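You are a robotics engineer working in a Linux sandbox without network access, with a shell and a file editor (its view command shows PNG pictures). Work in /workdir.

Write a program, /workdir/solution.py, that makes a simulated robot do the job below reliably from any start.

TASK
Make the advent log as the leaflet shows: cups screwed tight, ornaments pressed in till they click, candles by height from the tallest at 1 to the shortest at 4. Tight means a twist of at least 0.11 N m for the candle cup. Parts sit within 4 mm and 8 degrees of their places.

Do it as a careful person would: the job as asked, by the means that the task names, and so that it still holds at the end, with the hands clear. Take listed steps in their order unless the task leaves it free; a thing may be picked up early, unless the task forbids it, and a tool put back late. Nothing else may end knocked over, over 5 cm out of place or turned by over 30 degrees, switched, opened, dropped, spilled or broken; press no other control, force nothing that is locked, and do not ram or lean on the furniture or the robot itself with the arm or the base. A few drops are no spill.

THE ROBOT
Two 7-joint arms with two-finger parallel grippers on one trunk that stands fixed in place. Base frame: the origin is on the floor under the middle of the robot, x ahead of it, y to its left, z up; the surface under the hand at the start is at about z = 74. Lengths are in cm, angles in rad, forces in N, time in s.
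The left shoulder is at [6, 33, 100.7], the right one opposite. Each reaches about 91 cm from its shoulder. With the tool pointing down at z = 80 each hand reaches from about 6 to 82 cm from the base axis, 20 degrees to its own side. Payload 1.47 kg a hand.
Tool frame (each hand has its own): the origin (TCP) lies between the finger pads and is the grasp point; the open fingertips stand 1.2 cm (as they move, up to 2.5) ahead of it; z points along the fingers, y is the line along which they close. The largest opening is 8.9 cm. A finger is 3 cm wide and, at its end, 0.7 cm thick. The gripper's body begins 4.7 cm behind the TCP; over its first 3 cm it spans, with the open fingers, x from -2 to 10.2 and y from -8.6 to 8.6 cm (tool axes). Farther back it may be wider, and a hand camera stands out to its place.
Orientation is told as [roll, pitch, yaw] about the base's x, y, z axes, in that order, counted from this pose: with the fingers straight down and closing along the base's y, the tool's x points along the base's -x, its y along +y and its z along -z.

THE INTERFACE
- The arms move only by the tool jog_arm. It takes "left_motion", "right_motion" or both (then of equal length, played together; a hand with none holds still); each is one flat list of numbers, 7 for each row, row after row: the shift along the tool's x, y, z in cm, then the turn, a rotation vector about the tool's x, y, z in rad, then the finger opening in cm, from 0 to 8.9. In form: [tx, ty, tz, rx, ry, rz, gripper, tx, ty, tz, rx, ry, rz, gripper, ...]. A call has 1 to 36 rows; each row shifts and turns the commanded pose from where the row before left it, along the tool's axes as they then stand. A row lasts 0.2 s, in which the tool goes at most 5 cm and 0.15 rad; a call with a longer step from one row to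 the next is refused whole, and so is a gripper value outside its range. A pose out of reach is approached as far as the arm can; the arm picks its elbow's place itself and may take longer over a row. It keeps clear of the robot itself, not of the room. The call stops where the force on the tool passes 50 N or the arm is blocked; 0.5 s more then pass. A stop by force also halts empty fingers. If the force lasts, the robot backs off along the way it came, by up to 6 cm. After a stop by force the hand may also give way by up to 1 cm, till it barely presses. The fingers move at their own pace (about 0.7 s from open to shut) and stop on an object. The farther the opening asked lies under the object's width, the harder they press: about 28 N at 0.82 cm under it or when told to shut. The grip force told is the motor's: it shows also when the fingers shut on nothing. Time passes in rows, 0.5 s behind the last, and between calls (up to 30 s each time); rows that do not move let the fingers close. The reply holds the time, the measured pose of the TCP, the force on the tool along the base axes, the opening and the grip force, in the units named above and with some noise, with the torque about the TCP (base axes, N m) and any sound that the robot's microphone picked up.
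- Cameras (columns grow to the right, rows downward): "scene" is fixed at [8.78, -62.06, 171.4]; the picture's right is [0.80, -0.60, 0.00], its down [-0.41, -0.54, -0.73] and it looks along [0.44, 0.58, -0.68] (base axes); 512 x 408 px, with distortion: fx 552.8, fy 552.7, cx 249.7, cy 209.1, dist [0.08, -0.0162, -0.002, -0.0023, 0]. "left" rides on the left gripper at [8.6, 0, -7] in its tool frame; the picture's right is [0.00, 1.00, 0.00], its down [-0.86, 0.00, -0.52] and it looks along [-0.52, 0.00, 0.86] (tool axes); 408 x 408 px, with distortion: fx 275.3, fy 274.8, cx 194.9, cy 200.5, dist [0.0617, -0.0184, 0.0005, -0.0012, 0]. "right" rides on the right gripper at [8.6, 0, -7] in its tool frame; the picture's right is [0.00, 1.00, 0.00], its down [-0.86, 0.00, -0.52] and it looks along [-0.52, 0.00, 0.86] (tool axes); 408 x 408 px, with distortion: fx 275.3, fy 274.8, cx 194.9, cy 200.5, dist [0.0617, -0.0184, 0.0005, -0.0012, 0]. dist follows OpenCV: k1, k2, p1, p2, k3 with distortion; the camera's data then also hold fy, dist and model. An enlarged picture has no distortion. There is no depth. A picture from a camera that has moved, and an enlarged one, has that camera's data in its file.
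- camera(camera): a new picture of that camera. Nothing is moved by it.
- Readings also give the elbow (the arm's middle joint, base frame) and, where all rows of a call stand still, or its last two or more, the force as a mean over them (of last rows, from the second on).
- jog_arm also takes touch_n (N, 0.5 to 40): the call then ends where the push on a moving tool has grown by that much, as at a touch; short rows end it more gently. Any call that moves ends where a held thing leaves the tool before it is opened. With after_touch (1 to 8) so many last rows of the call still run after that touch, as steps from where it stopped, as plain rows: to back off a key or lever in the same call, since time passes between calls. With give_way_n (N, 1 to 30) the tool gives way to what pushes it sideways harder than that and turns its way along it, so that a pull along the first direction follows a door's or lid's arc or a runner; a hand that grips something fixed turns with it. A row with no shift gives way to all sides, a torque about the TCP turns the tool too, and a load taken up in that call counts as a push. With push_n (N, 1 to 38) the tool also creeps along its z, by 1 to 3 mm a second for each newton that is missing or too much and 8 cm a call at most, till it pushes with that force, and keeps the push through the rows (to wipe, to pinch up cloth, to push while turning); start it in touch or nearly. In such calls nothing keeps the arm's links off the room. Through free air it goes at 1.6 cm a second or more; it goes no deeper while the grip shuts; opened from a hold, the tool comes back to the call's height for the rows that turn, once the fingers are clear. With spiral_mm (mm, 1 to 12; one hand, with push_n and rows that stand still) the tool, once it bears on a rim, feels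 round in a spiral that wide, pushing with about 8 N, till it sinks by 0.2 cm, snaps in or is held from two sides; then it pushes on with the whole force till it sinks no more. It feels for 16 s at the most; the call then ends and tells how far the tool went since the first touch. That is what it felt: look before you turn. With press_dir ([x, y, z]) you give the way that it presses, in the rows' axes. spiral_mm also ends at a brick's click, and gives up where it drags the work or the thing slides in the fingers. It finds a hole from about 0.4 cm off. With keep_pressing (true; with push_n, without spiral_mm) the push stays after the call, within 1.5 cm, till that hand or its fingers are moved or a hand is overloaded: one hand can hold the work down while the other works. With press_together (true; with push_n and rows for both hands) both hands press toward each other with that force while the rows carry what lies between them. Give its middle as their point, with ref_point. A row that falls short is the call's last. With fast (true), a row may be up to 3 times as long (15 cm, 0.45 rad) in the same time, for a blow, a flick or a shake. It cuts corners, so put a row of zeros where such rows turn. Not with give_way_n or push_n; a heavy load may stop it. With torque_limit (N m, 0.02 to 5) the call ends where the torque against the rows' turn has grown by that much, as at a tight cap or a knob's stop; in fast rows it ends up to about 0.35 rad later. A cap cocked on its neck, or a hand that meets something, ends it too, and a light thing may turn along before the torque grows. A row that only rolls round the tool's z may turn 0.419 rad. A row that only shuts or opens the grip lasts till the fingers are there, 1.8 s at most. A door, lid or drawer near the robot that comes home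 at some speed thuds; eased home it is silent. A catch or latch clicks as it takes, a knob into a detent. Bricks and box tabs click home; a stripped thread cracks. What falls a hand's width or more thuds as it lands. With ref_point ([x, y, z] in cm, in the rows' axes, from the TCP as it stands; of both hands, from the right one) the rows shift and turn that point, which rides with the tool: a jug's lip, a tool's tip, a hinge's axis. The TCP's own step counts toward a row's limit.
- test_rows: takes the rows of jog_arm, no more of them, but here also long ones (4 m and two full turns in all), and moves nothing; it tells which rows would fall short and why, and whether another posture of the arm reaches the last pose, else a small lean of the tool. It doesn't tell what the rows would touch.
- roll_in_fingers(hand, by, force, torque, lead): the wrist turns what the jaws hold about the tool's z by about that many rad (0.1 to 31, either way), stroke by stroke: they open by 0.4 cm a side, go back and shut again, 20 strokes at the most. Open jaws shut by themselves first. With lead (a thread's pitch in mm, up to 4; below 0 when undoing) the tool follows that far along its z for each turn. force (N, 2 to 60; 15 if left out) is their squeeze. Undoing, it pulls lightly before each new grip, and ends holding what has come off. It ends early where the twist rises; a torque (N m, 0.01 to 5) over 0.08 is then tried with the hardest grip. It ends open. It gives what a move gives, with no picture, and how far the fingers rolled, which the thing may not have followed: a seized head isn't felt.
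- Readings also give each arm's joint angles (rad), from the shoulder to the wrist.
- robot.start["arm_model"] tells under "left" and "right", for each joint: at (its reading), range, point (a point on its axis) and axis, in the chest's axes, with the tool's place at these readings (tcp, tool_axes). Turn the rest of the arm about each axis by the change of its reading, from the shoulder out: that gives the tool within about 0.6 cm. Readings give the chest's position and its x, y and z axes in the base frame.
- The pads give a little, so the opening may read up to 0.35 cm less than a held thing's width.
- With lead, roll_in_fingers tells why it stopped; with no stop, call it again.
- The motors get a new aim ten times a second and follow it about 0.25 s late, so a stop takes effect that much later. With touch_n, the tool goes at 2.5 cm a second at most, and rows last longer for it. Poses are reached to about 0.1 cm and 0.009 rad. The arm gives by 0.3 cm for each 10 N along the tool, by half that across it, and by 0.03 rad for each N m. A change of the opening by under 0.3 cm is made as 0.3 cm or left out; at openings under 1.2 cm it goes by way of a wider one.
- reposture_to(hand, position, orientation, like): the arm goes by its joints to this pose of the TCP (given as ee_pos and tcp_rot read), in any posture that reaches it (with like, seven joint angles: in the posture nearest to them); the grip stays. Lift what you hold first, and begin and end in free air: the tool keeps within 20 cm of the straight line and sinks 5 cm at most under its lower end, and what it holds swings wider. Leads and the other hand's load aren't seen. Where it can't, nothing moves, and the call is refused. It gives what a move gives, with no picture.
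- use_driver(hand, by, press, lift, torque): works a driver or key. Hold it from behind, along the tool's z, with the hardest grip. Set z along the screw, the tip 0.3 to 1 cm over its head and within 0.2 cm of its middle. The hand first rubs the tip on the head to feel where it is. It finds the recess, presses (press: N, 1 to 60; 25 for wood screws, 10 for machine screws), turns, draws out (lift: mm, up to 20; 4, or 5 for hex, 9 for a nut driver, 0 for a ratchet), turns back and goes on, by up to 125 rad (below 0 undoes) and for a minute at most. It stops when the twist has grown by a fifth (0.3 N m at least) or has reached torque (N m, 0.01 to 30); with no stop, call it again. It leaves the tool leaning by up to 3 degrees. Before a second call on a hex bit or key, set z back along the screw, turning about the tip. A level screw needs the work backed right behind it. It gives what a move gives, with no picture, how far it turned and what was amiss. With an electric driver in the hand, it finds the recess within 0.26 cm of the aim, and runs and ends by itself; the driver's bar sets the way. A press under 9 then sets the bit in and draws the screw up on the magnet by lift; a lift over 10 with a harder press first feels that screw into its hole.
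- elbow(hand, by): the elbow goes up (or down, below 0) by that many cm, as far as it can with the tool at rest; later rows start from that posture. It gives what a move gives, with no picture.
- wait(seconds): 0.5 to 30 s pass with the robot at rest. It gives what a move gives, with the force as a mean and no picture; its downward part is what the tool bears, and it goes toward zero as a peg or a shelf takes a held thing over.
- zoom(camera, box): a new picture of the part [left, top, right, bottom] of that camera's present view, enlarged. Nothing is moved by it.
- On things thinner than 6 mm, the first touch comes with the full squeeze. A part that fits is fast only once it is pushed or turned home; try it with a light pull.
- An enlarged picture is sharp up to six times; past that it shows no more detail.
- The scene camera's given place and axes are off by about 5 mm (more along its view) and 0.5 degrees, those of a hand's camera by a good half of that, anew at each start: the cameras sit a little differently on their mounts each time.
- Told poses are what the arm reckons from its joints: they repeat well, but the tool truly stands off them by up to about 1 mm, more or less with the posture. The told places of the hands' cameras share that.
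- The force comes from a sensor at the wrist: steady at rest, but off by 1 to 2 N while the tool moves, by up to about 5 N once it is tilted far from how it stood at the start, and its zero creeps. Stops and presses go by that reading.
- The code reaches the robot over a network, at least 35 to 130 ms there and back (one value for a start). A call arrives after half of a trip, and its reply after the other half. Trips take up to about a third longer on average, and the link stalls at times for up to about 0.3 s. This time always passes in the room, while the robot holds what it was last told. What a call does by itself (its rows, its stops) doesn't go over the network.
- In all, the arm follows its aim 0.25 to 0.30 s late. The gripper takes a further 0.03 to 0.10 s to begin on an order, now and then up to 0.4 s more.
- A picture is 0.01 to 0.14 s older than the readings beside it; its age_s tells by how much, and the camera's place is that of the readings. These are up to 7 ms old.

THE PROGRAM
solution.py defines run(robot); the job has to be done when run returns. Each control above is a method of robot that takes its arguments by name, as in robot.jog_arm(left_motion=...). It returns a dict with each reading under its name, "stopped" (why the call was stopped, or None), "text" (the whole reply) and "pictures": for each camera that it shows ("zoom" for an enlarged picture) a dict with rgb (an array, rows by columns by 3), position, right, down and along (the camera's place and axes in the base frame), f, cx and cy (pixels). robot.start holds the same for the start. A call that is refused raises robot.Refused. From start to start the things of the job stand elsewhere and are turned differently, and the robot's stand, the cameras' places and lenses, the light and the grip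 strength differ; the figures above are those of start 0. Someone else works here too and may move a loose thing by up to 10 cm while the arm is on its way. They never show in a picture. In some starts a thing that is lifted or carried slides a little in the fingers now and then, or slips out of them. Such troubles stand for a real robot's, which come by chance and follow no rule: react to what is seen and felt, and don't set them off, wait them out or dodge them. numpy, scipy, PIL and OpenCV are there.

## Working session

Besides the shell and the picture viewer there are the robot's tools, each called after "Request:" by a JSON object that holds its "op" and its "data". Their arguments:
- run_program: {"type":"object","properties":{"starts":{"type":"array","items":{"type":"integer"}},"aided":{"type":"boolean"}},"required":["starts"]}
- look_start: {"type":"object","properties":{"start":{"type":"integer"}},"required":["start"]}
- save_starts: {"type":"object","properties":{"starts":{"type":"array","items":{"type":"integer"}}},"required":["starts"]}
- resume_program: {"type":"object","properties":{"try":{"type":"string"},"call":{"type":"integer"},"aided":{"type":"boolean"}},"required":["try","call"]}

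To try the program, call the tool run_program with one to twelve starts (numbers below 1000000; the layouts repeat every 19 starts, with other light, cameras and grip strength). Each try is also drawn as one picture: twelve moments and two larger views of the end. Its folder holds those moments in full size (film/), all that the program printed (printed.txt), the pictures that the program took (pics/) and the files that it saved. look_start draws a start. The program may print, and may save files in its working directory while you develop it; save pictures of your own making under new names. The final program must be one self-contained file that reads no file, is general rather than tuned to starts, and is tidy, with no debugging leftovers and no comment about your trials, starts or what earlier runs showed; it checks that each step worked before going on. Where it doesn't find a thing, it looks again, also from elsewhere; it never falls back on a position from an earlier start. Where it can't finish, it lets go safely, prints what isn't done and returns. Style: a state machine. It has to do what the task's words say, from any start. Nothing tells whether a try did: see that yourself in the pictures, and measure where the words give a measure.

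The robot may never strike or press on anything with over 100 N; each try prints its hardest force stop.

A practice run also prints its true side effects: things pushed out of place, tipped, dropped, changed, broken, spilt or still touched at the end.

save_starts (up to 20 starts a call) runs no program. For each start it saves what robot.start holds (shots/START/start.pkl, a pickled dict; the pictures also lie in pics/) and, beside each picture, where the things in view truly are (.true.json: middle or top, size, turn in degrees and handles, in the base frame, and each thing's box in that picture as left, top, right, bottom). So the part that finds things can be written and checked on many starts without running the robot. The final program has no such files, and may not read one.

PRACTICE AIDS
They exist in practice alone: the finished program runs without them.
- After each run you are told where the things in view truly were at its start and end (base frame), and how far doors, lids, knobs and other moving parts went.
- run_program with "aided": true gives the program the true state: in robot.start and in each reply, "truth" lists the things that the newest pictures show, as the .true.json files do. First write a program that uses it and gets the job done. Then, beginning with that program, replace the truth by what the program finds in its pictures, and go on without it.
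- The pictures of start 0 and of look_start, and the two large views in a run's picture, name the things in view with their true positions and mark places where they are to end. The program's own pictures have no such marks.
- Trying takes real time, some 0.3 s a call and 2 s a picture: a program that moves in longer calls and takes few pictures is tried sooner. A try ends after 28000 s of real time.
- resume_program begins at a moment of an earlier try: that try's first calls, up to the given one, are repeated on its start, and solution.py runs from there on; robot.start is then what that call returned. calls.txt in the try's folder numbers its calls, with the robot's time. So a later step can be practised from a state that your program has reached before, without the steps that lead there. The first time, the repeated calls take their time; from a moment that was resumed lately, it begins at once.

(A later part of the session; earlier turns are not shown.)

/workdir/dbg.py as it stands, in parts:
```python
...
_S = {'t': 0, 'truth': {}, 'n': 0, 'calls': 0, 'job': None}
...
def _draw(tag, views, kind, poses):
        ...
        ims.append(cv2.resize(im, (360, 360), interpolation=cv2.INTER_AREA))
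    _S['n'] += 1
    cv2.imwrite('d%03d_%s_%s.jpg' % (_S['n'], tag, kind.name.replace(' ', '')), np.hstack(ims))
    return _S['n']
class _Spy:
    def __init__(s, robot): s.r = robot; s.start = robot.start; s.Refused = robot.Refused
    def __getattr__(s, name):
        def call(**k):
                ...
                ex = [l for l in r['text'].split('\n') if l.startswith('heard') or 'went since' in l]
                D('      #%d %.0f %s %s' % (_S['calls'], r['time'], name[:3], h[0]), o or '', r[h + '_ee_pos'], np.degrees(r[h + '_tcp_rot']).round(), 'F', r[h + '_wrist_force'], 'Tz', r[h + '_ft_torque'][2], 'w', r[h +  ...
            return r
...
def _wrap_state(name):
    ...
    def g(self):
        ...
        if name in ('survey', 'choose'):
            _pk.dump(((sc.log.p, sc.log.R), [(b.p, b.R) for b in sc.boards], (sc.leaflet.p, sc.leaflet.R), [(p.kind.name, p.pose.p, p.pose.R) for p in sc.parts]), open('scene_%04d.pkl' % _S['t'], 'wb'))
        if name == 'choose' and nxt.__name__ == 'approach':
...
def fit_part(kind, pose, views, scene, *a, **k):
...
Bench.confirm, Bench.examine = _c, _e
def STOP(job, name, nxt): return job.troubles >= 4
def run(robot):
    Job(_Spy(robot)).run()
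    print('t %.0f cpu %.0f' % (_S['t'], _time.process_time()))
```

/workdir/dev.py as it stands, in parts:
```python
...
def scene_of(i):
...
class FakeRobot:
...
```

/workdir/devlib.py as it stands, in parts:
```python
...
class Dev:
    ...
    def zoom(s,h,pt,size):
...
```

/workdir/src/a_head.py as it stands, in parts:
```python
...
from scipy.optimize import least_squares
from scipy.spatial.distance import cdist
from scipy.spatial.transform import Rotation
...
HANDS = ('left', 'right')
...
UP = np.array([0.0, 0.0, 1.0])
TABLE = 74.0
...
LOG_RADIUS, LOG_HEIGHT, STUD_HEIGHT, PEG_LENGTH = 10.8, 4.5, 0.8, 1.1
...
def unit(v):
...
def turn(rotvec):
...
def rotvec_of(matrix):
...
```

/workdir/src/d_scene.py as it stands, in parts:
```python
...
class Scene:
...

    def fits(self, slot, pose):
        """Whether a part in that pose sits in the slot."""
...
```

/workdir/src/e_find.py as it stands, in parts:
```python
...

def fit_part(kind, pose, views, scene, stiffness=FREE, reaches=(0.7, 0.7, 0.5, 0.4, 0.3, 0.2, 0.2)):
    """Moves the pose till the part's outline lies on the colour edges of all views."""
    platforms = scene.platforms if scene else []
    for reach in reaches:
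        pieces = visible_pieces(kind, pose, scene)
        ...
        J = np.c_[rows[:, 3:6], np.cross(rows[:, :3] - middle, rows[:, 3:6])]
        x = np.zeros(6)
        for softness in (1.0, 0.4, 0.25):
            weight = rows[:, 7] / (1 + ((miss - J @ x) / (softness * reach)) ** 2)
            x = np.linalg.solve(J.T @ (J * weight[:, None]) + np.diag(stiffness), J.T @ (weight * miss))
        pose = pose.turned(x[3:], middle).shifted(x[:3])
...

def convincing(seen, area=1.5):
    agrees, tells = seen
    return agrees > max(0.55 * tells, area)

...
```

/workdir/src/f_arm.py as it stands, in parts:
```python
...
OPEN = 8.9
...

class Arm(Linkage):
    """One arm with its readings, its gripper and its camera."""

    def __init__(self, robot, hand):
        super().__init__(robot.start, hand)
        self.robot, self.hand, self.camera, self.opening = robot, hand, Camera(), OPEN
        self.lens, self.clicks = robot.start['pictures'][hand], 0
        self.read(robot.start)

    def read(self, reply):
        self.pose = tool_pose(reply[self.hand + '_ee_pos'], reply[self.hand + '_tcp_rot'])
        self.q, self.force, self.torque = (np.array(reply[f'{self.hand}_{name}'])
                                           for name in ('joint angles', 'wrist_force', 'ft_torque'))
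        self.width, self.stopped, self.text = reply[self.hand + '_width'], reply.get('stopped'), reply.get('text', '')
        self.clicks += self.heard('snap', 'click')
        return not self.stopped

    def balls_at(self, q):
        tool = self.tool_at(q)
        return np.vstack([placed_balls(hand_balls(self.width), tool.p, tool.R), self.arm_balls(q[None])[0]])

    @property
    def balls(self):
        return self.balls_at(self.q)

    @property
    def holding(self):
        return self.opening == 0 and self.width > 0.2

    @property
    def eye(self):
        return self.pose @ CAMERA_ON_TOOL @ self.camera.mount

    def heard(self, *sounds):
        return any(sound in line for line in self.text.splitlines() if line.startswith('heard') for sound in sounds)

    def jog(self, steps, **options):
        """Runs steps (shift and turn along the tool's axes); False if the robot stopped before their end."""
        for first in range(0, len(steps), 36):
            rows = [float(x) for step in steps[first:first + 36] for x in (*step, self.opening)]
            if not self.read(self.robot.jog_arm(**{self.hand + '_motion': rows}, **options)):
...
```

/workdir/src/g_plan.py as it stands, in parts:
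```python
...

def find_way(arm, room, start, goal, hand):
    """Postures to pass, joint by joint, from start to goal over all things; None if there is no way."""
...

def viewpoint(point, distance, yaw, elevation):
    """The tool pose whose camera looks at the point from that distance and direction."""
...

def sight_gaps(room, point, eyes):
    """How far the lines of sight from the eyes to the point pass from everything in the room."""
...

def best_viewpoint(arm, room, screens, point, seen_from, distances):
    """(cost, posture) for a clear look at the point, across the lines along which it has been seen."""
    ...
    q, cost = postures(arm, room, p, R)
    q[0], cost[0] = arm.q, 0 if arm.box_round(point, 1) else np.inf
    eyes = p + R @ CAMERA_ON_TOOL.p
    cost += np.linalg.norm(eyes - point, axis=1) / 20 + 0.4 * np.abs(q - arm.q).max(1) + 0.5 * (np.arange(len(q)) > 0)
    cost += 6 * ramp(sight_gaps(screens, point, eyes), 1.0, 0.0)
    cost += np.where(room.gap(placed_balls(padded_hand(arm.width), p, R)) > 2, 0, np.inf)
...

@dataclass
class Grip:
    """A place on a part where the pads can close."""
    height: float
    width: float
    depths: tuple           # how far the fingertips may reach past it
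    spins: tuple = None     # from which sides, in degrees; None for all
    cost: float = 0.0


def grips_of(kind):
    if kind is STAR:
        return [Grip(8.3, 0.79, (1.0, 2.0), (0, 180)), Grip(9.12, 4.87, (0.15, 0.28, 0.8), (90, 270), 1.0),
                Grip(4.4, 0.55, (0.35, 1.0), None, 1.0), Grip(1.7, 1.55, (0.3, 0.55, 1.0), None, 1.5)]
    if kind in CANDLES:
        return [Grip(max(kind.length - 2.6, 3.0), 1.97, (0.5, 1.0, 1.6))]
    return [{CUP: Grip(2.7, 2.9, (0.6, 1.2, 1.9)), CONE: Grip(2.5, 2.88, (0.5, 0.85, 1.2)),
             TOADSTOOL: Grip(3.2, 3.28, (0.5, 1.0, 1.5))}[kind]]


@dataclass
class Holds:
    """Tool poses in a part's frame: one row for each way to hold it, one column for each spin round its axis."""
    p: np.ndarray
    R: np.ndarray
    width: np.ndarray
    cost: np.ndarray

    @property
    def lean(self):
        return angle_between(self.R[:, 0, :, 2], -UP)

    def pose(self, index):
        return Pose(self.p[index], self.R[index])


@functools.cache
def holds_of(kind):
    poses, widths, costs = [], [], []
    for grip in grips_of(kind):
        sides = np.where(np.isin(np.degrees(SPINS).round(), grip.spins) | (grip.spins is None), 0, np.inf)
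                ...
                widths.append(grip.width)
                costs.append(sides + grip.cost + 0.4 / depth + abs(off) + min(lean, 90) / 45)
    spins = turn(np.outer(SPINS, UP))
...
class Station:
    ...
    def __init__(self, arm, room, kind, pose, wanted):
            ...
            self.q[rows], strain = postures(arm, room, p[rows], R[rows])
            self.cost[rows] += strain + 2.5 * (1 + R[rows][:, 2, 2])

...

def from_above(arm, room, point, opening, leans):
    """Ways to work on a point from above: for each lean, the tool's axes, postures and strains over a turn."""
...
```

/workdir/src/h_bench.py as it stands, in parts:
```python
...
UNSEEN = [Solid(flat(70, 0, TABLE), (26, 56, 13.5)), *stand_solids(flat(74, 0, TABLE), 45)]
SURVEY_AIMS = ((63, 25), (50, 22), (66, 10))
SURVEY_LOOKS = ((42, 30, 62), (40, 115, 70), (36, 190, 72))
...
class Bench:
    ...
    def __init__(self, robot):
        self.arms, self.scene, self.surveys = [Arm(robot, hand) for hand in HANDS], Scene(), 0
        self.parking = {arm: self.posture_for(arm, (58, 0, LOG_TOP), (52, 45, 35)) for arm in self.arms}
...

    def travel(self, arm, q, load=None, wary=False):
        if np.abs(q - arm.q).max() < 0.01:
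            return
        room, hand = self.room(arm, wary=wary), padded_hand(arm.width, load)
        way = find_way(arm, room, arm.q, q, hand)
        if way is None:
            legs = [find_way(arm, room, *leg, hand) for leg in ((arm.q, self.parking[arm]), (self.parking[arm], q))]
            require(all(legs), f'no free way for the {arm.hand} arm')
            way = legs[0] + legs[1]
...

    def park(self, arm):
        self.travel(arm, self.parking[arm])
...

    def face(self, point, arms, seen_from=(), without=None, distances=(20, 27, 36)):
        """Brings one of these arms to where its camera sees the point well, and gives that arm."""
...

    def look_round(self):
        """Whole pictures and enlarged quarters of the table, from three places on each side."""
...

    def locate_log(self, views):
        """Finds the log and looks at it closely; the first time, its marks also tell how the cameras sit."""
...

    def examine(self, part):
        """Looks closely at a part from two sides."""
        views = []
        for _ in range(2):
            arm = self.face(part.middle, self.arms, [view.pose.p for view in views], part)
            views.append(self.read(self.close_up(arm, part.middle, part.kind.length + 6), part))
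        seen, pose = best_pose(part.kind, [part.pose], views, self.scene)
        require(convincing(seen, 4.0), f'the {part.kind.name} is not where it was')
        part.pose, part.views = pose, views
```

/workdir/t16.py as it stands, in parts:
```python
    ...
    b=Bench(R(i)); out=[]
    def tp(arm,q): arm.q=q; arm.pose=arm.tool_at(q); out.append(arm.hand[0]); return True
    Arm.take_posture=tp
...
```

View /workdir/v/m.png

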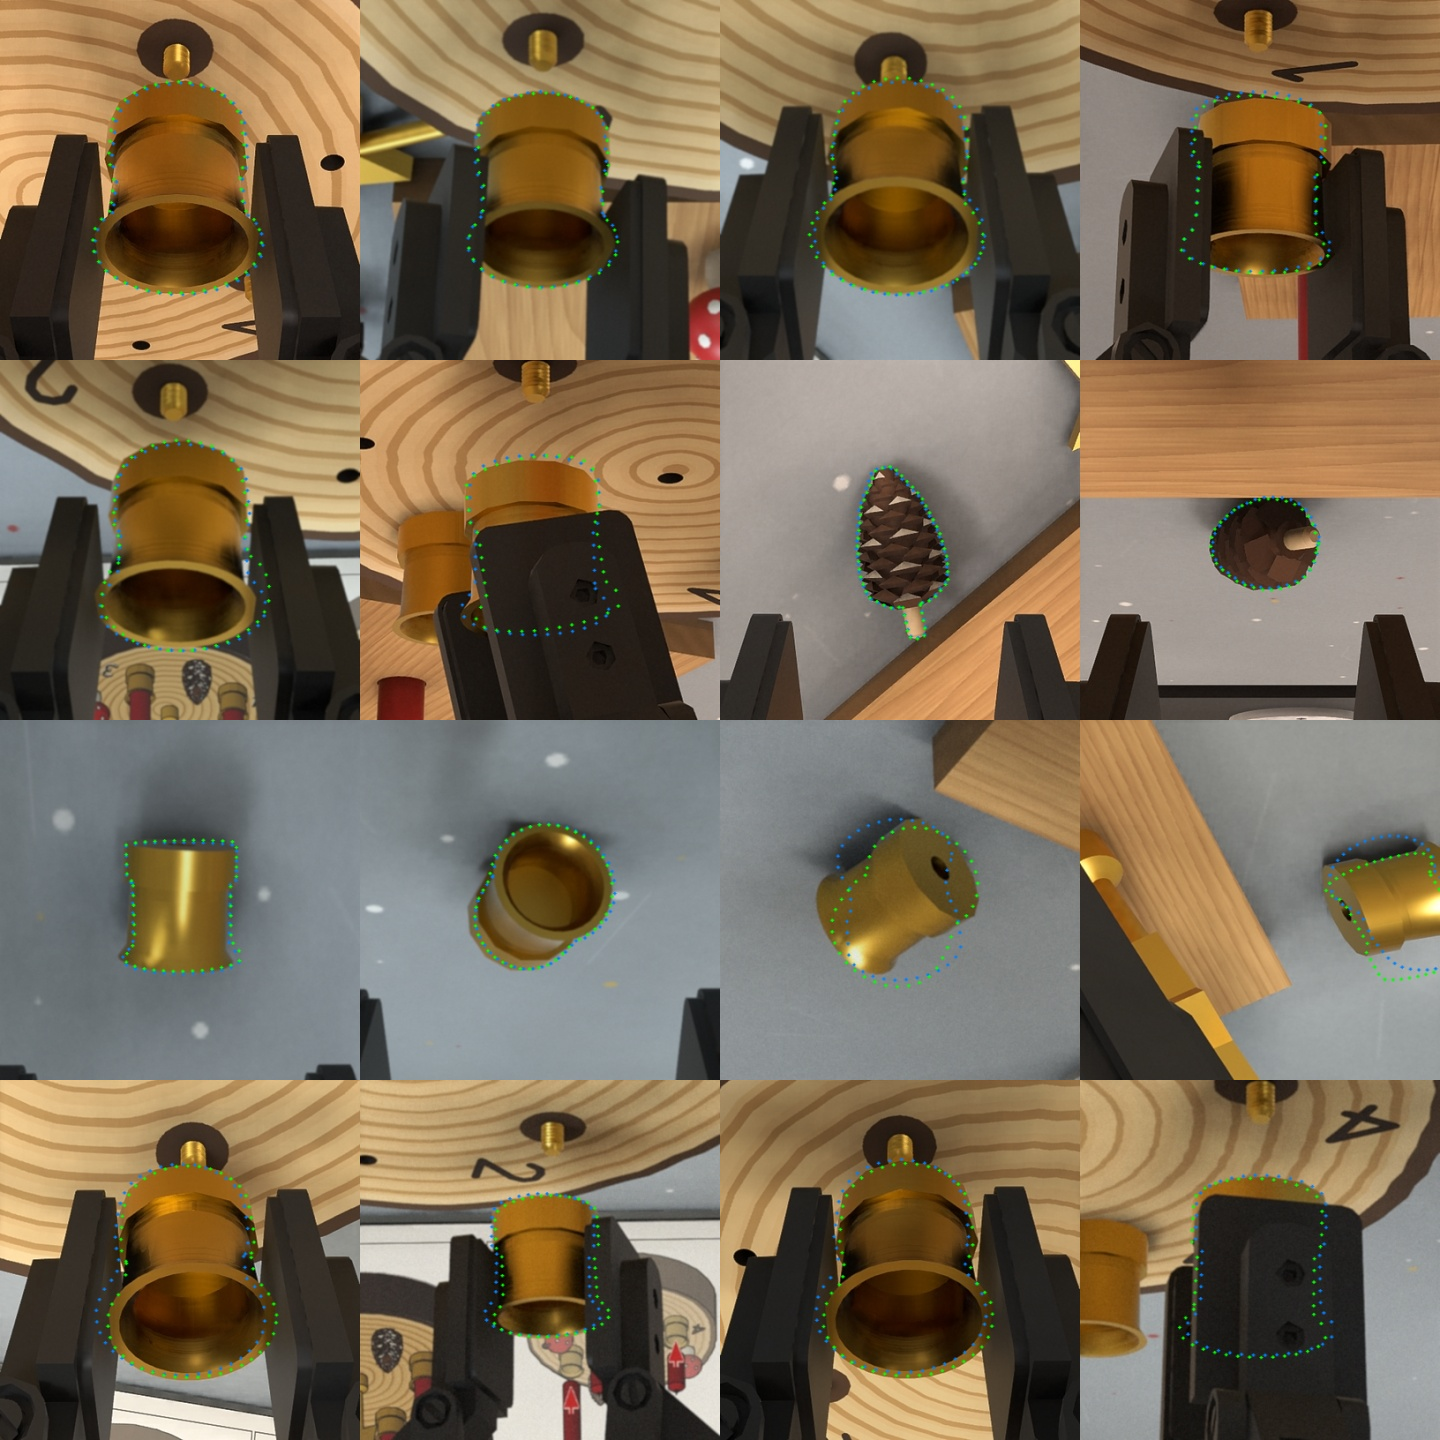

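```bash
cd /workdir; python3 - <<'E'
def sub(p,*pairs):
    s=open(p).read()
    for a,b in zip(pairs[::2],pairs[1::2]):
        assert s.count(a)==1,(p,s.count(a),a)
        s=s.replace(a,b)
    open(p,'w').write(s)
def cut(p,start,end,new):
    s=open(p).read(); i=s.index(start); j=s.index(end,i) if end else len(s)
    open(p,'w').write(s[:i]+new+s[j:])
open('ed.py','w').write('''def sub(p,*pairs):
    p='/workdir/'+p; s=open(p).read()
    for a,b in zip(pairs[::2],pairs[1::2]):
        assert s.count(a)==1,(p,s.count(a),a)
        s=s.replace(a,b)
    open(p,'w').write(s)
def cut(p,start,end,new):
    p='/workdir/'+p; s=open(p).read(); assert s.count(start)==1,(p,s.count(start),start); i=s.index(start); j=s.index(end,i) if end else len(s)
    open(p,'w').write(s[:i]+new+s[j:])
''')
E
python3 - <<'E'
import sys; sys.path.insert(0,'/workdir')
from ed import *
sub('src/a_head.py','from scipy.spatial.distance','from scipy.sparse.csgraph import dijkstra\nfrom scipy.spatial.distance')
cut('src/f_arm.py','class Arm(Linkage):',None,'''class Arm(Linkage):
    """One arm with its readings, its gripper and its camera. Its aim is the pose that it was last told."""

    def __init__(self, robot, hand):
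        super().__init__(robot.start, hand)
        self.robot, self.hand, self.camera, self.opening = robot, hand, Camera(), OPEN
        self.lens, self.clicks = robot.start['pictures'][hand], 0
        self.read(robot.start, None)

    def read(self, reply, aim):
        self.pose = tool_pose(reply[self.hand + '_ee_pos'], reply[self.hand + '_tcp_rot'])
        self.q, self.force, self.torque = (np.array(reply[f'{self.hand}_{name}'])
                                           for name in ('joint angles', 'wrist_force', 'ft_torque'))
        self.width = reply[self.hand + '_width']
        sounds = ' '.join(line for line in reply.get('text', '').splitlines() if line.startswith('heard'))
        self.clicks += 'snap' in sounds or 'click' in sounds
        self.aim = self.pose if aim is None or reply['stopped'] else aim
        return not reply.get('stopped')

    def balls_at(self, q):
        tool = self.tool_at(q)
        return np.vstack([placed_balls(hand_balls(self.width), tool.p, tool.R), self.arm_balls(q[None])[0]])

    @property
    def balls(self):
        return self.balls_at(self.q)

    @property
    def holding(self):
        return self.opening == 0 and self.width > 0.2

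    @property
    def eye(self):
        return self.pose @ CAMERA_ON_TOOL @ self.camera.mount

    def follow(self, poses, **options):
        """Leads the tool through the poses, one in each row; False if the robot stopped before the last."""
        for first in range(0, len(poses), 36):
            path = [self.aim, *poses[first:first + 36]]
            steps = [a.inverse() @ b for a, b in zip(path, path[1:])]
            rows = [round(float(x), 6) for step in steps for x in (*step.p, *rotvec_of(step.R), self.opening)]
            reply = self.robot.jog_arm(**{self.hand + '_motion': rows}, **options)
            if not self.read(reply, None if 'push_n' in options else path[-1]):
                return False
        return True

    def move(self, pose, step=2.0, **options):
        """Goes straight to the pose."""
        shift, twist = pose.p - self.aim.p, rotvec_of(pose.R @ self.aim.R.T)
        count = max(1, math.ceil(max(np.linalg.norm(shift) / step, np.linalg.norm(twist) / 0.12)))
        shares = np.arange(1, count + 1) / count
        return self.follow([self.aim.turned(twist * k, self.aim.p).shifted(shift * k) for k in shares], **options)

    def shift(self, by, **options):
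        return self.move(self.aim.shifted(by), **options)

    def twist(self, angle, step=0.4, lead=0.0, **options):
        """Turns clockwise about the vertical through the fingertips, sinking by the lead in each turn."""
        plumb = angle_between(self.aim.axis, -UP) < 0.03
        axis, about = self.aim.axis if plumb else -UP, self.aim(UP * fingertip(self.width))
        count = max(1, math.ceil(abs(angle) / (step if plumb else min(step, 0.14))))
        return self.follow([self.aim.turned(axis * a, about).shifted(axis * lead * a / (2 * np.pi))
                            for a in np.arange(1, count + 1) * angle / count], **options)

    def rest(self, rows=2, **options):
        return self.follow([self.aim] * rows, **options)

    def grip(self, opening):
        self.opening = float(np.clip(opening, 0, OPEN))
        return self.rest(1)

    def take_posture(self, q):
        pose = self.tool_at(q)
        angles = Rotation.from_matrix(pose.R @ FINGERS_DOWN).as_euler('xyz')
        return self.read(self.robot.reposture_to(hand=self.hand, position=pose.p.tolist(), orientation=angles.tolist(),
                                                 like=q.tolist()), pose)

    def picture(self, box):
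        return self.robot.zoom(camera=self.hand, box=[int(round(x)) for x in box])['pictures']['zoom']

    def box_round(self, point, size, rim=0.0):
        """The part of the camera's picture that shows that many cm round a point; None if it is out of view."""
        local, side = self.eye.inverse()(point), self.lens['rgb'].shape[0]
        middle = self.lens['f'] * local[:2] / max(local[2], 1e-3) + [self.lens['cx'], self.lens['cy']]
        if local[2] < 3 or np.abs(middle / side - 0.5).max() > 0.5 - rim:
            return None
        half = np.clip(self.lens['f'] * size / local[2] / 2, side / 12, side / 2)
        middle = np.clip(middle, half, side - half)
        return [*(middle - half), *(middle + half)]
''')
cut('src/g_plan.py','def find_way(','def viewpoint(','''def find_way(arm, room, start, goal, hand, home):
    """Postures to pass, joint by joint, from start to goal; None if there is no way."""
    ends = np.array([start, goal])
    gaps, places = posture_gaps(arm, room, ends, hand), arm.forward(ends)[0]
    least = np.minimum(gaps, 0.6 * gaps) - 0.05

    def clear(a, b):
        path = np.linspace(a, b, 3 + int(np.abs(b - a).max() / 0.04))
        p = arm.forward(path)[0]
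        swing = np.linalg.norm(p - np.linspace(p[0], p[-1], len(p)), axis=1).max()
        wanted = np.minimum((least + 0.12 * cdist(p, places)).min(1), 1.8)
        return (swing < 17 and p[:, 2].min() > p[[0, -1], 2].min() - 4
                and np.all(posture_gaps(arm, room, path, hand) > wanted))

    lifted = [q for end in ends for height in (3, 6, 10, 15, 22) if (q := raised(arm, end, height)) is not None]
    high = [home, *lifted[2::2], *ends]
    mixed = [np.where(joints, a, b) for a, b in itertools.permutations(high, 2)
             for joints in (np.arange(7) == 0, np.arange(7) == 6)]
    stops = np.array([*ends, home, *lifted, *mixed])
    stops = stops[np.r_[True, True, posture_gaps(arm, room, stops[2:], hand) > least.min()]]
    lengths = cdist(stops, stops, 'chebyshev') + cdist(*[arm.forward(stops)[0]] * 2) / 25 + 0.4
    clear_leg = functools.cache(lambda i, j: clear(stops[i], stops[j]))
    for _ in range(250):
        reach, before = dijkstra(lengths, indices=0, return_predecessors=True)
        if np.isinf(reach[1]):
            break
        way = [1]
        while way[0]:
            way.insert(0, before[way[0]])
        blocked = [leg for leg in zip(way, way[1:]) if not clear_leg(*leg)]
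        if not blocked:
            return stops[way[1:]]
        lengths[tuple(zip(*blocked))] = np.inf
    return None


''')
cut('src/g_plan.py','def sight_gaps(','def best_viewpoint(','''def screened(room, point, eyes):
    """How badly things get in the way when the point is seen from each of the eyes, from 0 to 1."""
    along = np.geomspace(1.0, 18, 16)
    lines = point + unit(eyes - point)[:, None] * along[:, None]
    gaps = [solid.distance(lines) for solid in room.solids]
    gaps.append((cdist(lines.reshape(-1, 3), room.balls[:, :3]) - room.balls[:, 3]).min(1).reshape(lines.shape[:2]))
    return ramp(np.min(gaps, 0) / np.minimum(0.25 * along, 1.5), 1, 0).max(1)


''')
sub('src/g_plan.py','cost += 6 * ramp(sight_gaps(screens, point, eyes), 1.0, 0.0)','cost += 6 * screened(screens, point, eyes)',
 'arm.box_round(point, 1) else','arm.box_round(point, 1, rim=0.2) else',
 'grip.cost + 0.4 / depth','grip.cost + min(0.9 / depth, 3.0)',
 'strain + 2.5 * (1 + R[rows][:, 2, 2])','strain + 2.5 * (1 + R[rows][:, 2, 2]) + ramp(-arm.side * pose.p[1], 8, 18)')
cut('src/g_plan.py','def from_above(',None,'''@dataclass
class Nudge:
    """A push with the shut fingers: the posture above its start, the tool's pose at its start and its stroke."""
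    cost: float
    arm: Arm
    q: np.ndarray
    tool: Pose
    stroke: np.ndarray


def best_nudge(rooms, part, stroke=4.0):
    """A push that brings a part out of a place where it cannot be taken; None if there is none."""
    body, hand = part_balls(part.kind, part.pose), padded_hand(0)
    ways = turn(np.outer(SPINS, UP))[:, :, 0]
    options = []
    for arm, room in rooms.items():
        slid = body[:, :3] + ways[:, None, None] * np.linspace(0, stroke, 6)[:, None, None]
        gaps = np.min([solid.distance(slid) for solid in room.solids], 0) - body[:, 3]
        usable = gaps.min((1, 2)) > min(gaps[0, 0].min(), 0) - 0.15
        outward = unit(np.cross(part.middle - arm.shoulder, UP))
        for way, spare in zip(ways[usable], gaps[usable, -1].min(1)):
            aims = grid(np.arange(1.5, 7, 0.5), np.arange(TABLE + 0.3, part.pose(part.kind.corners)[:, 2].max() - 0.4, 0.25),
                        np.arange(4) * np.pi / 2 + math.atan2(way[1], way[0]), np.radians((0, 15, 30)))
            R = turn(np.outer(aims[:, 3], outward)) @ turn(np.outer(aims[:, 2], UP)) @ FINGERS_DOWN
            p = np.c_[part.middle[:2] - np.outer(aims[:, 0], way[:2]), aims[:, 1]] - R[:, :, 2] * fingertip(0)
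            apart = Room(part.solids).gap(placed_balls(hand, p, R))
            near = (apart > 0.15) & (apart < 0.8)
            p, R, cost = p[near], R[near], aims[near, 1] + 2 * aims[near, 3] - min(spare, 3) + 0.1 * way[0]
            for move in (UP * 2, UP * 4, *(way * k for k in np.linspace(0, stroke + 0.5, 4))):
                cost = cost + np.where(room.gap(placed_balls(hand, p + move, R)) > 0.05, 0, np.inf)
            if np.isfinite(cost).any():
                q, strain = postures(arm, room, p + UP * 4, R)
                cost = cost + strain + postures(arm, room, p + way * stroke, R)[1]
                k = cost.argmin()
                options.append(Nudge(cost[k], arm, q[k], Pose(p[k], R[k]), way * (stroke + 0.5)))
    return min((nudge for nudge in options if np.isfinite(nudge.cost)), key=lambda nudge: nudge.cost, default=None)


ABOVE = 4.0


def from_above(arm, room, point, opening, leans):
    """Ways to put the fingertips on a point from above.

    For each lean, over nearly a full clockwise turn: the tool's poses, the postures above them and their strains."""
    heading = math.atan2(*(point - arm.shoulder)[1::-1])
    for lean in np.radians(leans):
        R = turn(np.outer(heading - span(2.8, 0.1), UP)) @ turn([0, -lean, 0]) @ turn(UP * np.pi) @ FINGERS_DOWN
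        p = point - R[:, :, 2] * fingertip(opening)
        q, strain = postures(arm, room, p - ABOVE * R[:, :, 2], R)
        strain += postures(arm, room, p, R)[1]
        strain += np.where(room.gap(placed_balls(padded_hand(opening), p, R)) > 0, 10 * lean, np.inf)
        yield [Pose(*pose) for pose in zip(p, R)], q, strain


def longest_run(usable):
    runs = [list(run) for good, run in itertools.groupby(range(len(usable)), usable.__getitem__) if good]
    return max(runs, key=len, default=[])
''')

sub('src/e_find.py','''def fit_part(kind, pose, views, scene, stiffness=FREE, reaches=(0.7, 0.7, 0.5, 0.4, 0.3, 0.2, 0.2)):
    """Moves the pose till the part's outline lies on the colour edges of all views."""
    platforms = scene.platforms if scene else []
''','''def fit_part(kind, pose, views, scene, stiffness=FREE, reaches=(0.7, 0.7, 0.5, 0.4, 0.3, 0.2, 0.2), trust=0.0):
    """Moves the pose till the part's outline lies on the colour edges of all views; trust holds its turn back."""
    platforms, first = scene.platforms if scene else [], pose
    spring = np.array([0, 0, 0, trust, trust, trust])
''','''        x = np.zeros(6)
''','''        x, pull = np.zeros(6), spring * np.r_[0, 0, 0, rotvec_of(first.R @ pose.R.T)]
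''','''np.diag(stiffness), J.T @ (weight * miss))''','''np.diag(stiffness + spring), J.T @ (weight * miss) + pull)''')

cut('src/h_bench.py','    def travel(','    def park(','''    def travel(self, arm, q, load=None, wary=False):
        if np.abs(q - arm.q).max() > 0.01:
            way = find_way(arm, self.room(arm, wary=wary), arm.q, q, padded_hand(arm.width, load), self.parking[arm])
            require(way is not None, f'no free way for the {arm.hand} arm')
            for stop in way:
                require(arm.take_posture(stop), f'the {arm.hand} arm was stopped on its way')

''')
cut('src/h_bench.py','    def face(','    def read(','''    def face(self, arm, point, seen_from, without=None, distances=(20, 27, 36)):
        """Brings the arm to where its camera sees the point well."""
        cost, q = best_viewpoint(arm, self.room(arm), self.room(arm, without), point, seen_from, distances)
        require(np.isfinite(cost), 'no place to look from')
        self.travel(arm, q)

''')
cut('src/h_bench.py','    def look_round(','    def locate_log(','''    def look_round(self, x, y):
        """Whole pictures and enlarged quarters of the table round (x, y), from three places on each side."""
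        wholes, quarters = [], []
        for arm in self.arms:
            self.free(arm)
            half = arm.lens['rgb'].shape[0] // 2
            for look in SURVEY_LOOKS:
                self.travel(arm, self.posture_for(arm, (x, y * arm.side, TABLE), look), wary=True)
                if arm.opening < OPEN:
                    arm.grip(OPEN)
                wholes.append(self.view(arm, (0, 0, 2 * half, 2 * half)))
                quarters += [self.view(arm, (*corner, *(corner + half))) for corner in grid((0, half), (0, half))]
            if arm.camera.white is None:
                arm.camera.balance([view.rgb for view in wholes if view.camera is arm.camera])
        return wholes, quarters

''')
cut('src/h_bench.py','    def examine(',None,'''    def examine(self, part):
        """Looks closely at a part from two sides, and from more if its pose is not yet clear."""
        arm, views = self.arms[int(part.middle[1] < 0)], []
        self.free(arm)
        for _ in range(4):
            self.face(arm, part.middle, [view.pose.p for view in views], part)
            views.append(self.read(self.close_up(arm, part.middle, part.kind.length + 7), part))
            if len(views) > 1:
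                seen, pose = best_pose(part.kind, [part.pose], views, self.scene)
                if convincing(seen, 4.0, share=0.72):
                    break
        require(convincing(seen, 4.0), f'the {part.kind.name} is not where it was')
        part.pose, part.views = pose, views
''')
sub('src/h_bench.py','''self.arms, self.scene, self.surveys = [Arm(robot, hand) for hand in HANDS], Scene(), 0''','''self.arms, self.scene = [Arm(robot, hand) for hand in HANDS], Scene()''',
 '((63, 25), (50, 22), (66, 10))','((63, 25), (46, 20), (66, 8))')
sub('src/e_find.py','''def convincing(seen, area=1.5):
    agrees, tells = seen
    return agrees > max(0.55 * tells, area)''','''def convincing(seen, area=1.5, share=0.55):
    agrees, tells = seen
    return agrees > max(share * tells, area)''')
E
cat > src/i_job.py <<'E'


# ---------------------------------------------------------------- the job

TIGHT = 0.135
HARDEST_PUSH = 42.0
MOST_TROUBLES = 14


class Job:
    """The state machine. Each state is a method that does one step, checks it and gives the next state."""

    def __init__(self, robot):
        self.refused = robot.Refused
        self.bench = Bench(robot)
        self.scene = self.bench.scene
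        self.troubles = 0
        self.misses = 0         # how often the part in hand has failed to go in
        self.arm = None         # the arm at work
        self.slot = None        # the slot being fastened
        self.stuck = []         # parts that cannot be taken where they lie
        self.transfer = None    # the move under way
        self.tool = None        # where the tool goes next
        self.way_out = None     # while the fingers are among things: where they are free again
        self.taken_at = None    # where the tool took the part that it holds
        self.held = None        # that part's pose in the tool's frame

    def run(self):
        state = self.survey
        while state:
            try:
                state = state()
            except (Trouble, self.refused) as trouble:
                print(f'{state.__name__}: {trouble}')
                self.troubles += 1
                state = self.recover if self.troubles < MOST_TROUBLES else self.give_up

    # ---- finding out what to do

    def survey(self):
        bench, scene = self.bench, self.scene
        wholes, views = bench.look_round(*SURVEY_AIMS[0])
        close = bench.locate_log(views)
        scene.boards, scene.leaflet = find_furniture(wholes, scene.log)
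        require(scene.leaflet, 'the leaflet is not to be seen')
        placed = [slot for slot in scene.slots if slot.part]
        scene.parts = [slot.part for slot in placed]
        for slot in placed:
            if not bench.confirm(slot.part, close):
                scene.parts.remove(slot.part)
                slot.part, slot.fast = None, False
        scene.parts += find_parts(views + close, scene, scene.missing, scene.parts)
        for aim in SURVEY_AIMS[1:]:
            if scene.missing:
                views += bench.look_round(*aim)[1]
                scene.parts += find_parts(views + close, scene, scene.missing, scene.parts)
        for part in scene.loose_parts:
            scene.take_in(part)
        return self.choose

    def choose(self):
        scene = self.scene
        slots = [slot for slot in scene.slots if not slot.fast]
        if not slots:
            return self.inspect
        slots = [slot for slot in slots if slot.kind.family == slots[0].kind.family]
        for self.slot in slots:
            if self.slot.part:
                return self.screw if self.slot.kind is CUP else self.press
        parts = [part for part in scene.loose_parts if any(part.kind is slot.kind for slot in slots)]
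        require(parts, f'no {slots[0].kind.name} is to be seen')
        for part in parts:
            if part.tilt > 0.1 and not part.views:
                self.bench.examine(part)
        parts.sort(key=lambda part: (part.tilt < 0.1, part.kind.length))
        planners = [Planner(scene, self.bench.rooms(part), part) for part in parts]
        for level, planner in itertools.product(range(4), planners):
            self.transfer = planner.best(level)
            if self.transfer:
                return self.approach
        self.stuck = parts
        return self.nudge

    # ---- moving a part

    def approach(self):
        part, pick, take = self.transfer.part, self.transfer.pick, self.transfer.take
        self.go(pick.arm, pick.before(take), pick.opening[take])
        pose = self.look_again(part, f'the {part.kind.name} is not where it was')
        shift = (pose(UP * part.kind.body) - part.middle) * [1, 1, 0]
        self.tool, part.pose = pick.tool(take).shifted(shift), pose
        return self.grasp if np.linalg.norm(shift) < 0.5 else self.choose

    def grasp(self):
        arm, part, holds = self.arm, self.transfer.part, self.transfer.pick.holds
        self.reach_in(self.tool)
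        arm.grip(0)
        require(abs(arm.width - holds.width[self.transfer.take[0]]) < 0.45, f'the {part.kind.name} was not caught well')
        self.taken_at, self.held, self.misses = arm.pose, arm.pose.inverse() @ part.frame, 0
        self.scene.parts.remove(part)
        self.way_out = None
        came_free = arm.shift(UP * lift_of(part.kind), step=0.5, touch_n=12)
        require(arm.holding, f'the {part.kind.name} has slipped out')
        require(came_free, f'the {part.kind.name} did not come free')
        return self.carry

    def carry(self):
        transfer = self.transfer
        self.bench.travel(self.arm, transfer.place.above(transfer.put), part_balls(transfer.part.kind, self.held))
        require(self.arm.holding, f'the {transfer.part.kind.name} has slipped out')
        self.tool = transfer.place.tool(transfer.put)
        return self.align if transfer.goal.pose.axis[2] > 0.99 else self.lower

    def align(self):
        """Measures how the part sits in the fingers, and aims it at its goal."""
        arm, bench, goal, kind = self.arm, self.bench, self.transfer.goal, self.transfer.part.kind
        part, watcher = Part(kind, arm.pose @ self.held), bench.other(arm)
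        bench.face(watcher, part.pose.p, [arm.eye.p], distances=(30, 38))
        views = [bench.read(bench.close_up(eye, part.pose(UP * kind.length / 2), kind.length + 4), part, held=True)
                 for eye in (arm, watcher)]
        if goal.depth:
            on_log = self.scene.log.inverse() @ goal.pose
            bench.follow_log([bench.close_up(eye, goal.pose.p, 3 * LOG_RADIUS) for eye in (arm, watcher)])
            goal.pose = self.scene.log @ on_log
        pose = fit_part(kind, part.pose, views, None, trust=2000)
        require(convincing(support(views, kind, pose, None), 3.0), f'the {kind.name} has shifted in the fingers')
        self.held = arm.pose.inverse() @ pose
        twist = np.cross(pose.axis, UP)
        if kind is STAR and goal.slot:
            twist += UP * ((yaw_of(goal.pose) - yaw_of(pose) + np.pi / 2) % np.pi - np.pi / 2)
        self.tool = arm.pose.turned(twist, pose.p).shifted(goal.pose.p - pose.p)
        bench.park(watcher)
        return self.lower

    def lower(self):
        arm, goal, kind = self.arm, self.transfer.goal, self.transfer.part.kind
        arm.move(self.tool.shifted(UP * (goal.depth + 0.6)))
        arm.move(self.tool.shifted(-UP * (0.0 if goal.depth == PEG_ENTRY else 0.4)), step=0.15, touch_n=4)
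        if arm.holding and goal.depth and arm.pose.p[2] - self.tool.p[2] > 0.25:
            arm.rest(3, push_n=8, spiral_mm=4, press_dir=(-UP @ arm.pose.R).tolist())
        require(arm.holding, f'the {kind.name} has slipped out')
        if arm.pose.p[2] - self.tool.p[2] < (0.25 if goal.depth else 1.5):
            return self.release
        self.misses += 1
        require(self.misses < 3, f'the {kind.name} does not go down')
        arm.move(self.tool.shifted(UP * lift_of(kind)))
        return self.align if goal.depth else self.lower

    def release(self):
        arm, transfer, part = self.arm, self.transfer, self.transfer.part
        part.pose, part.views = self.scene.resting(part.kind, arm.pose @ self.held, transfer.goal.depth), []
        self.scene.parts.append(part)
        self.way_out = arm.aim.shifted(-BACK_OFF * arm.aim.axis)
        self.let_go(transfer.place.opening[transfer.put])
        if part.tilt < 0.1:
            part.pose = self.look_again(part, f'the {part.kind.name} did not stay where it was put')
            self.scene.take_in(part)
        return self.choose

    def nudge(self):
        """Pushes a part that cannot be taken to where there is more room."""
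        nudge = next(filter(None, (best_nudge(self.bench.rooms(part), part) for part in self.stuck)), None)
        require(nudge, f'no way to take the {self.stuck[0].kind.name}')
        self.go(nudge.arm, nudge.q, 0)
        self.reach_in(nudge.tool)
        self.arm.shift(nudge.stroke, step=0.3, touch_n=5)
        self.arm.shift(-0.1 * nudge.stroke)
        self.way_out = self.arm.aim.shifted(UP * ABOVE)
        self.let_go(0)
        self.troubles += 1
        return self.survey

    # ---- fastening

    def screw(self):
        """Turns the cup down its stud in long strokes, and tightens it with a short one."""
        cup, opening = self.slot.part, 4.0
        point = self.scene.seat(self.slot).p + UP * (CUP_RIM - 1.3)
        options = [(strain[run].mean() - len(run) / 6, arm, poses[run[0]], q[run[0]], 0.1 * (len(run) - 1))
                   for arm, room in self.bench.rooms(cup).items()
                   for poses, q, strain in from_above(arm, room, point, opening, (0, 5, 10, 15, 20))
                   if len(run := longest_run(np.isfinite(strain))) > 8]
        require(options, f'no room to turn {self.slot.name}')
        _, arm, first, q, stroke = min(options, key=lambda option: option[0])
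        self.go(arm, q, opening)
        off = (self.look_again(cup, f'{self.slot.name} is not on its stud').p - point) * [1, 1, 0]
        require(np.linalg.norm(off) < 0.4, f'{self.slot.name} is not on its stud')
        first = first.shifted(off)
        self.reach_in(first)
        turned, seated = 0.0, False
        while not self.slot.fast:
            require(turned < 1.6 * 2 * np.pi * THREAD_LENGTH / THREAD_LEAD, f'{self.slot.name} does not get tight')
            arm.move(first)
            slack = arm.torque[2]
            arm.grip(0)
            require(abs(arm.width - 2.9) < 0.3, f'{self.slot.name} was not caught well')
            seated = seated or not arm.twist(stroke, lead=THREAD_LEAD, torque_limit=0.06)
            if seated and clockwise(first, arm.pose) < stroke - 0.6:
                arm.twist(0.8, step=0.04, torque_limit=float(TIGHT + 0.02 - np.clip(slack - arm.torque[2], 0, 0.1)))
                arm.rest(3)
                self.slot.fast = slack - arm.torque[2] > TIGHT
            turned += max(clockwise(first, arm.pose), 0.5)
            arm.grip(opening)
            if not self.slot.fast:
                arm.twist(-clockwise(first, arm.aim))
        cup.pose = self.scene.seat(self.slot)
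        self.way_out = arm.aim.shifted(-ABOVE * arm.aim.axis)
        self.let_go(opening)
        return self.choose

    def press(self):
        """Pushes on the ornament with shut fingers till it clicks, holding them plumb against the arm's give."""
        part = self.slot.part
        top = self.scene.seat(self.slot).p + UP * part.kind.length
        options = [(strain[k] + 0.3 * np.abs(q[k] - arm.q).max() + (arm is not self.arm), arm, poses[k], q[k])
                   for arm, room in self.bench.rooms(part).items()
                   for poses, q, strain in from_above(arm, room, top, 0, (0, 4, 8, 13, 17))
                   for k in np.flatnonzero(np.isfinite(strain))]
        require(options, f'no room to press the {self.slot.name}')
        _, arm, pose, q = min(options, key=lambda option: option[0])
        self.go(arm, q, 0)
        self.way_out = pose.shifted(-ABOVE * pose.axis)
        arm.move(pose.shifted(UP * 1.0))
        slack, clicks, drift = arm.force, arm.clicks, np.zeros(3)
        arm.move(pose.shifted(-0.2 * UP), step=0.15, touch_n=3)
        while arm.clicks == clicks and (arm.force - slack)[2] < HARDEST_PUSH and pose.p[2] - arm.pose.p[2] < 0.8:
            require(pose.p[2] - arm.aim.p[2] < 7, f'the {self.slot.name} does not give')
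            off = (pose.p - arm.pose.p) * [1, 1, 0]
            drift += 0.4 * off
            arm.shift(drift + 0.6 * off - 0.25 * UP)
        self.slot.fast = arm.clicks > clicks
        arm.move(pose.shifted(UP * 0.3), step=0.5)
        self.let_go(0)
        require(self.slot.fast, f'the {self.slot.name} did not click')
        part.pose = part.pose.shifted(UP * (top[2] - part.kind.length - part.pose.p[2]))
        return self.choose

    # ---- the end, and what to do when a step fails

    def inspect(self):
        bench = self.bench
        for arm in bench.arms:
            bench.park(arm)
        views = [bench.close_up(arm, self.scene.log.p + UP * 5, 2.6 * LOG_RADIUS) for arm in bench.arms]
        for slot in self.scene.slots:
            pose = bench.confirm(slot.part, views)
            require(pose and self.scene.fits(slot, pose), f'the {slot.name} is not in its place')
        return self.finish

    def recover(self):
        """Puts back what is held and draws the hand away, for a new look at everything."""
        arm = self.arm
        if self.held and arm.holding:
            pick, take = self.transfer.pick, self.transfer.take
            arm.shift(UP * lift_of(pick.kind), touch_n=12)
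            self.bench.travel(arm, pick.above(take), part_balls(pick.kind, self.held))
            arm.move(self.taken_at, step=0.2, touch_n=4)
            self.way_out = arm.aim.shifted(-BACK_OFF * arm.aim.axis)
        if self.way_out:
            self.let_go(arm.width + 0.8 if arm.holding else arm.opening)
        self.held = None
        return self.survey

    def give_up(self):
        try:
            self.recover()
            for arm in self.bench.arms:
                self.bench.park(arm)
        except (Trouble, self.refused) as trouble:
            print(f'give_up: {trouble}')
        return self.finish

    def finish(self):
        left = [slot.name for slot in self.scene.slots if not slot.fast]
        print('Not done: ' + ', '.join(left) if left else 'The advent log is made.')
        return None

    # ---- what several states do alike

    def go(self, arm, q, opening):
        self.arm = arm
        self.bench.free(arm)
        arm.grip(opening)
        self.bench.travel(arm, q)

    def look_again(self, part, otherwise):
        pose = self.bench.confirm(part, [self.bench.close_up(self.arm, part.middle, part.kind.length + 5)])
        require(pose, otherwise)
        return pose

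    def reach_in(self, tool):
        arm, self.way_out = self.arm, self.arm.aim
        if not arm.move(tool, step=0.5, touch_n=6):
            require(np.linalg.norm(arm.pose.p - tool.p) < 0.35, 'the fingers met something on their way in')
            arm.shift(-0.15 * tool.axis)

    def let_go(self, opening):
        self.arm.grip(opening)
        self.arm.move(self.way_out, step=1.0)
        self.way_out = self.held = None


def clockwise(first, pose):
    """How far the tool has turned from its first pose, seen from above."""
    return (yaw_of(first) - yaw_of(pose) + 0.3) % (2 * np.pi) - 0.3


def run(robot):
    Job(robot).run()
E
python3 - <<'E'
import sys; sys.path.insert(0,'/workdir')
from ed import *
sub('src/d_scene.py','''    def fits(self''','''    @property
    def missing(self):
        kinds = list(KIT)
        for part in self.parts:
            kinds.remove(part.kind)
        return kinds

    def fits(self''')
sub('dbg.py',"""    _S['n'] += 1
""","""    _S['n'] += 1
    sc = _S['job'].scene
    _pk.dump(dict(kind=kind.name, poses=[q and (q.p, q.R) for q in poses], truth=_S.get('last'), scene=_pack(sc), views=[(v.call, v.camera.white, v.camera.mount.p, v.camera.mount.R, v.robot_balls.astype(np.float32)) for v in views]), open('d%03d.pkl' % _S['n'], 'wb'))
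""","class _Spy:","""def _pack(sc): return ((sc.log.p, sc.log.R), [(b.p, b.R) for b in sc.boards], (sc.leaflet.p, sc.leaflet.R), [(p.kind.name, p.pose.p, p.pose.R) for p in sc.parts])
_vinit = View.__init__
def _vi(self, *a): _vinit(self, *a); self.call = _S['calls']
View.__init__ = _vi
class _Spy:""","_pk.dump(((sc.log.p, sc.log.R), [(b.p, b.R) for b in sc.boards], (sc.leaflet.p, sc.leaflet.R), [(p.kind.name, p.pose.p, p.pose.R) for p in sc.parts]), open(","_pk.dump(_pack(sc), open(",
"    Job(_Spy(robot)).run()","    _S['job'] = Job(_Spy(robot)); _S['job'].run()",
"r['stopped'] or '', ex or '')","(r['stopped'] or '').split(';')[0].replace('the force on the tool changed by as much as was asked', 'TOUCH').replace('the torque grew by the amount asked', 'TORQUE').replace(' hand)', ')'), ex or '')",
"job.troubles >= 4","job.troubles >= 6")
E
cat > t18.py <<'E'
from dev import *
for i,name,xy in ((6,'cone',(78,-30)),(14,'cone',(49,-8)),(12,'star',(69,-15)),(10,'star',(70,-5)),(17,'cup',(80,-16)),(1,'cone',(53,-20)),(15,'star',(74,-19))):
    sc=scene_of(i); b=Bench(FakeRobot(i)); b.scene=sc
    if name!='cup': sc.parts=[p for p in sc.parts if p.kind is not CUP]
    p=min((p for p in sc.parts if p.kind.name==name),key=lambda p:np.linalg.norm(p.middle[:2]-xy))
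    t=time.time(); n=best_nudge(b.rooms(p),p); t1=time.time()
    pl=Planner(sc,b.rooms(p),p); r=next(((l,round(x.cost,1)) for l in range(4) if (x:=pl.best(l))),None)
    print(i,name,p.middle,n and (n.cost,n.arm.hand,n.tool(UP*fingertip(0)),n.tool.axis,n.stroke),'%.1f'%(t1-t),r,'%.1f'%(time.time()-t1))
E
python3 t18.py; sed -i 's/def tp(arm,q): arm.q=q; arm.pose=arm.tool_at(q)/def tp(arm,q): arm.q=q; arm.aim=arm.pose=arm.tool_at(q)/' t16.py; time python3 t16.py | head -19; ls runs/011_start16/pics | sed -n 5,12p; cat runs/011_start16/pics/004*.json
```

```text
6 cone [ 78.363 -29.759  75.403] (np.float64(75.37415336539965), 'right', array([ 77.113, -27.594,  76.55 ]), array([ 0.259,  0.012, -0.966]), array([ 2.25 , -3.897,  0.   ])) 2.3 None 0.4
14 cone [48.647 -7.835 75.444] (np.float64(72.7), 'left', array([51.647, -7.835, 75.8  ]), array([ 0.,  0., -1.]), array([-4.5,  0. ,  0. ])) 2.5 None 0.0
12 star [ 69.24  -15.116  76.274] (np.float64(74.63073092031601), 'right', array([ 64.91 , -17.616,  75.8  ]), array([ 0.,  0., -1.]), array([3.897, 2.25 , 0.   ])) 2.2 (0, np.float64(10.3)) 1.1
10 star [69.978 -5.085 76.365] (np.float64(79.08232398319713), 'right', array([66.514, -7.085, 78.05 ]), array([ 0.,  0., -1.]), array([3.897, 2.25 , 0.   ])) 2.8 (0, np.float64(9.6)) 0.2
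17 cup [ 80.395 -16.332  75.476] (np.float64(75.30732949313752), 'right', array([ 80.395, -11.332,  74.55 ]), array([ 0.253,  0.057, -0.966]), array([-0. , -4.5,  0. ])) 1.6 (2, np.float64(7.3)) 0.9
1 cone [ 52.778 -20.344  75.336] (np.float64(72.0358511437727), 'right', array([ 57.125, -21.509,  74.55 ]), array([ 0.,  0., -1.]), array([-4.347,  1.165,  0.   ])) 2.1 (2, np.float64(3.5)) 0.8
15 star [ 74.213 -18.565  74.523] (np.float64(74.87848469378565), 'right', array([ 74.213, -24.565,  75.05 ]), array([ 0.,  0., -1.]), array([0. , 4.5, 0. ])) 0.4 (1, np.float64(11.6)) 0.7
0 rl.l.l.lr.r.r.r.r.rl.l.l.l.l.lr.r.r.r.r.rl.l.l.l.l.lr.r.r.r.r.rl.l.
1 rl.l.l.lr.r.r.r.r.rl.l.l.l.l.lr.r.r.r.r.rl.l.l.l.l.lr.r.r.r.r.rl.l.
2 rl.l.l.lr.r.r.r.r.rl.l.l.l.l.lr.r.r.r.r.rl.l.l.l.l.lr.r.r.r.r.rl.l.
3 rl.l.l.lr.r.r.r.r.rl.l.l.l.l.lr.r.r.r.r.rl.l.l.l.l.lr.r.r.r.r.rl.l.
4 rl.l.l.lr.r.r.r.r.rl.l.l.l.l.lr.r.r.r.r.rl.l.l.l.l.lr.r.r.r.r.rl.l.
5 rl.l.l.lr.r.r.r.r.rl.l.l.l.l.lr.r.r.r.r.rl.l.l.l.l.lr.r.r.r.r.rl.l.
6 rl.l.l.lr.r.r.r.r.rl.l.l.l.l.lr.r.r.r.r.rl.l.l.l.l.lr.r.r.r.r.rl.l.
7 rl.l.l.lr.r.r.r.r.rl.l.l.l.l.lr.r.r.r.r.rl.l.l.l.l.lr.r.r.r.r.rl.l.
8 rl.l.l.lr.r.r.r.r.rl.l.l.l.l.lr.r.r.r.r.rl.l.l.l.l.lr.r.r.r.r.rl.l.
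9 rl.l.l.lr.r.r.r.r.rl.l.l.l.l.lr.r.r.r.r.rl.l.l.l.l.lr.r.r.r.r.rl.l.
10 rl.l.l.lr.r.r.r.r.rl.l.l.l.l.lr.r.r.r.r.rl.l.l.l.l.lr.r.r.r.r.rl.l.
11 rl.l.l.lr.r.r.r.r.rl.l.l.l.l.lr.r.r.r.r.rl.l.l.l.l.lr.r.r.r.r.rl.l.
12 rl.l.l.lr.r.r.r.r.rl.l.l.l.l.lr.r.r.r.r.rl.l.l.l.l.lr.r.r.r.r.rl.l.
13 rl.l.l.lr.r.r.r.r.rl.l.l.l.l.lr.r.r.r.r.rl.l.l.l.l.lr.r.r.r.r.rl.l.
14 rl.l.l.lr.r.r.r.r.rl.l.l.l.l.lr.r.r.r.r.rl.l.l.l.l.lr.r.r.r.r.rl.l.
15 rl.l.l.lr.r.r.r.r.rl.l.l.l.l.lr.r.r.r.r.rl.l.l.l.l.lr.r.r.r.r.rl.l.
16 rl.l.l.lr.r.r.r.r.rl.l.l.l.l.lr.r.r.r.r.rl.l.l.l.l.lr.r.r.r.r.rl.l.
17 rl.l.l.lr.r.r.r.r.rl.l.l.l.l.lr.r.r.r.r.rl.l.l.l.l.lr.r.r.r.r.rl.l.
18 rl.l.l.lr.r.r.r.r.rl.l.l.l.l.lr.r.r.r.r.rl.l.l.l.l.lr.r.r.r.r.rl.l.
000_scene.json
000_scene.png
006_zoom.json
006_zoom.png
007_zoom.json
007_zoom.png
008_zoom.json
008_zoom.png
real	0m25.573s
user	0m25.717s
sys	0m0.056s
cat: 'runs/011_start16/pics/004*.json': No such file or directory
```

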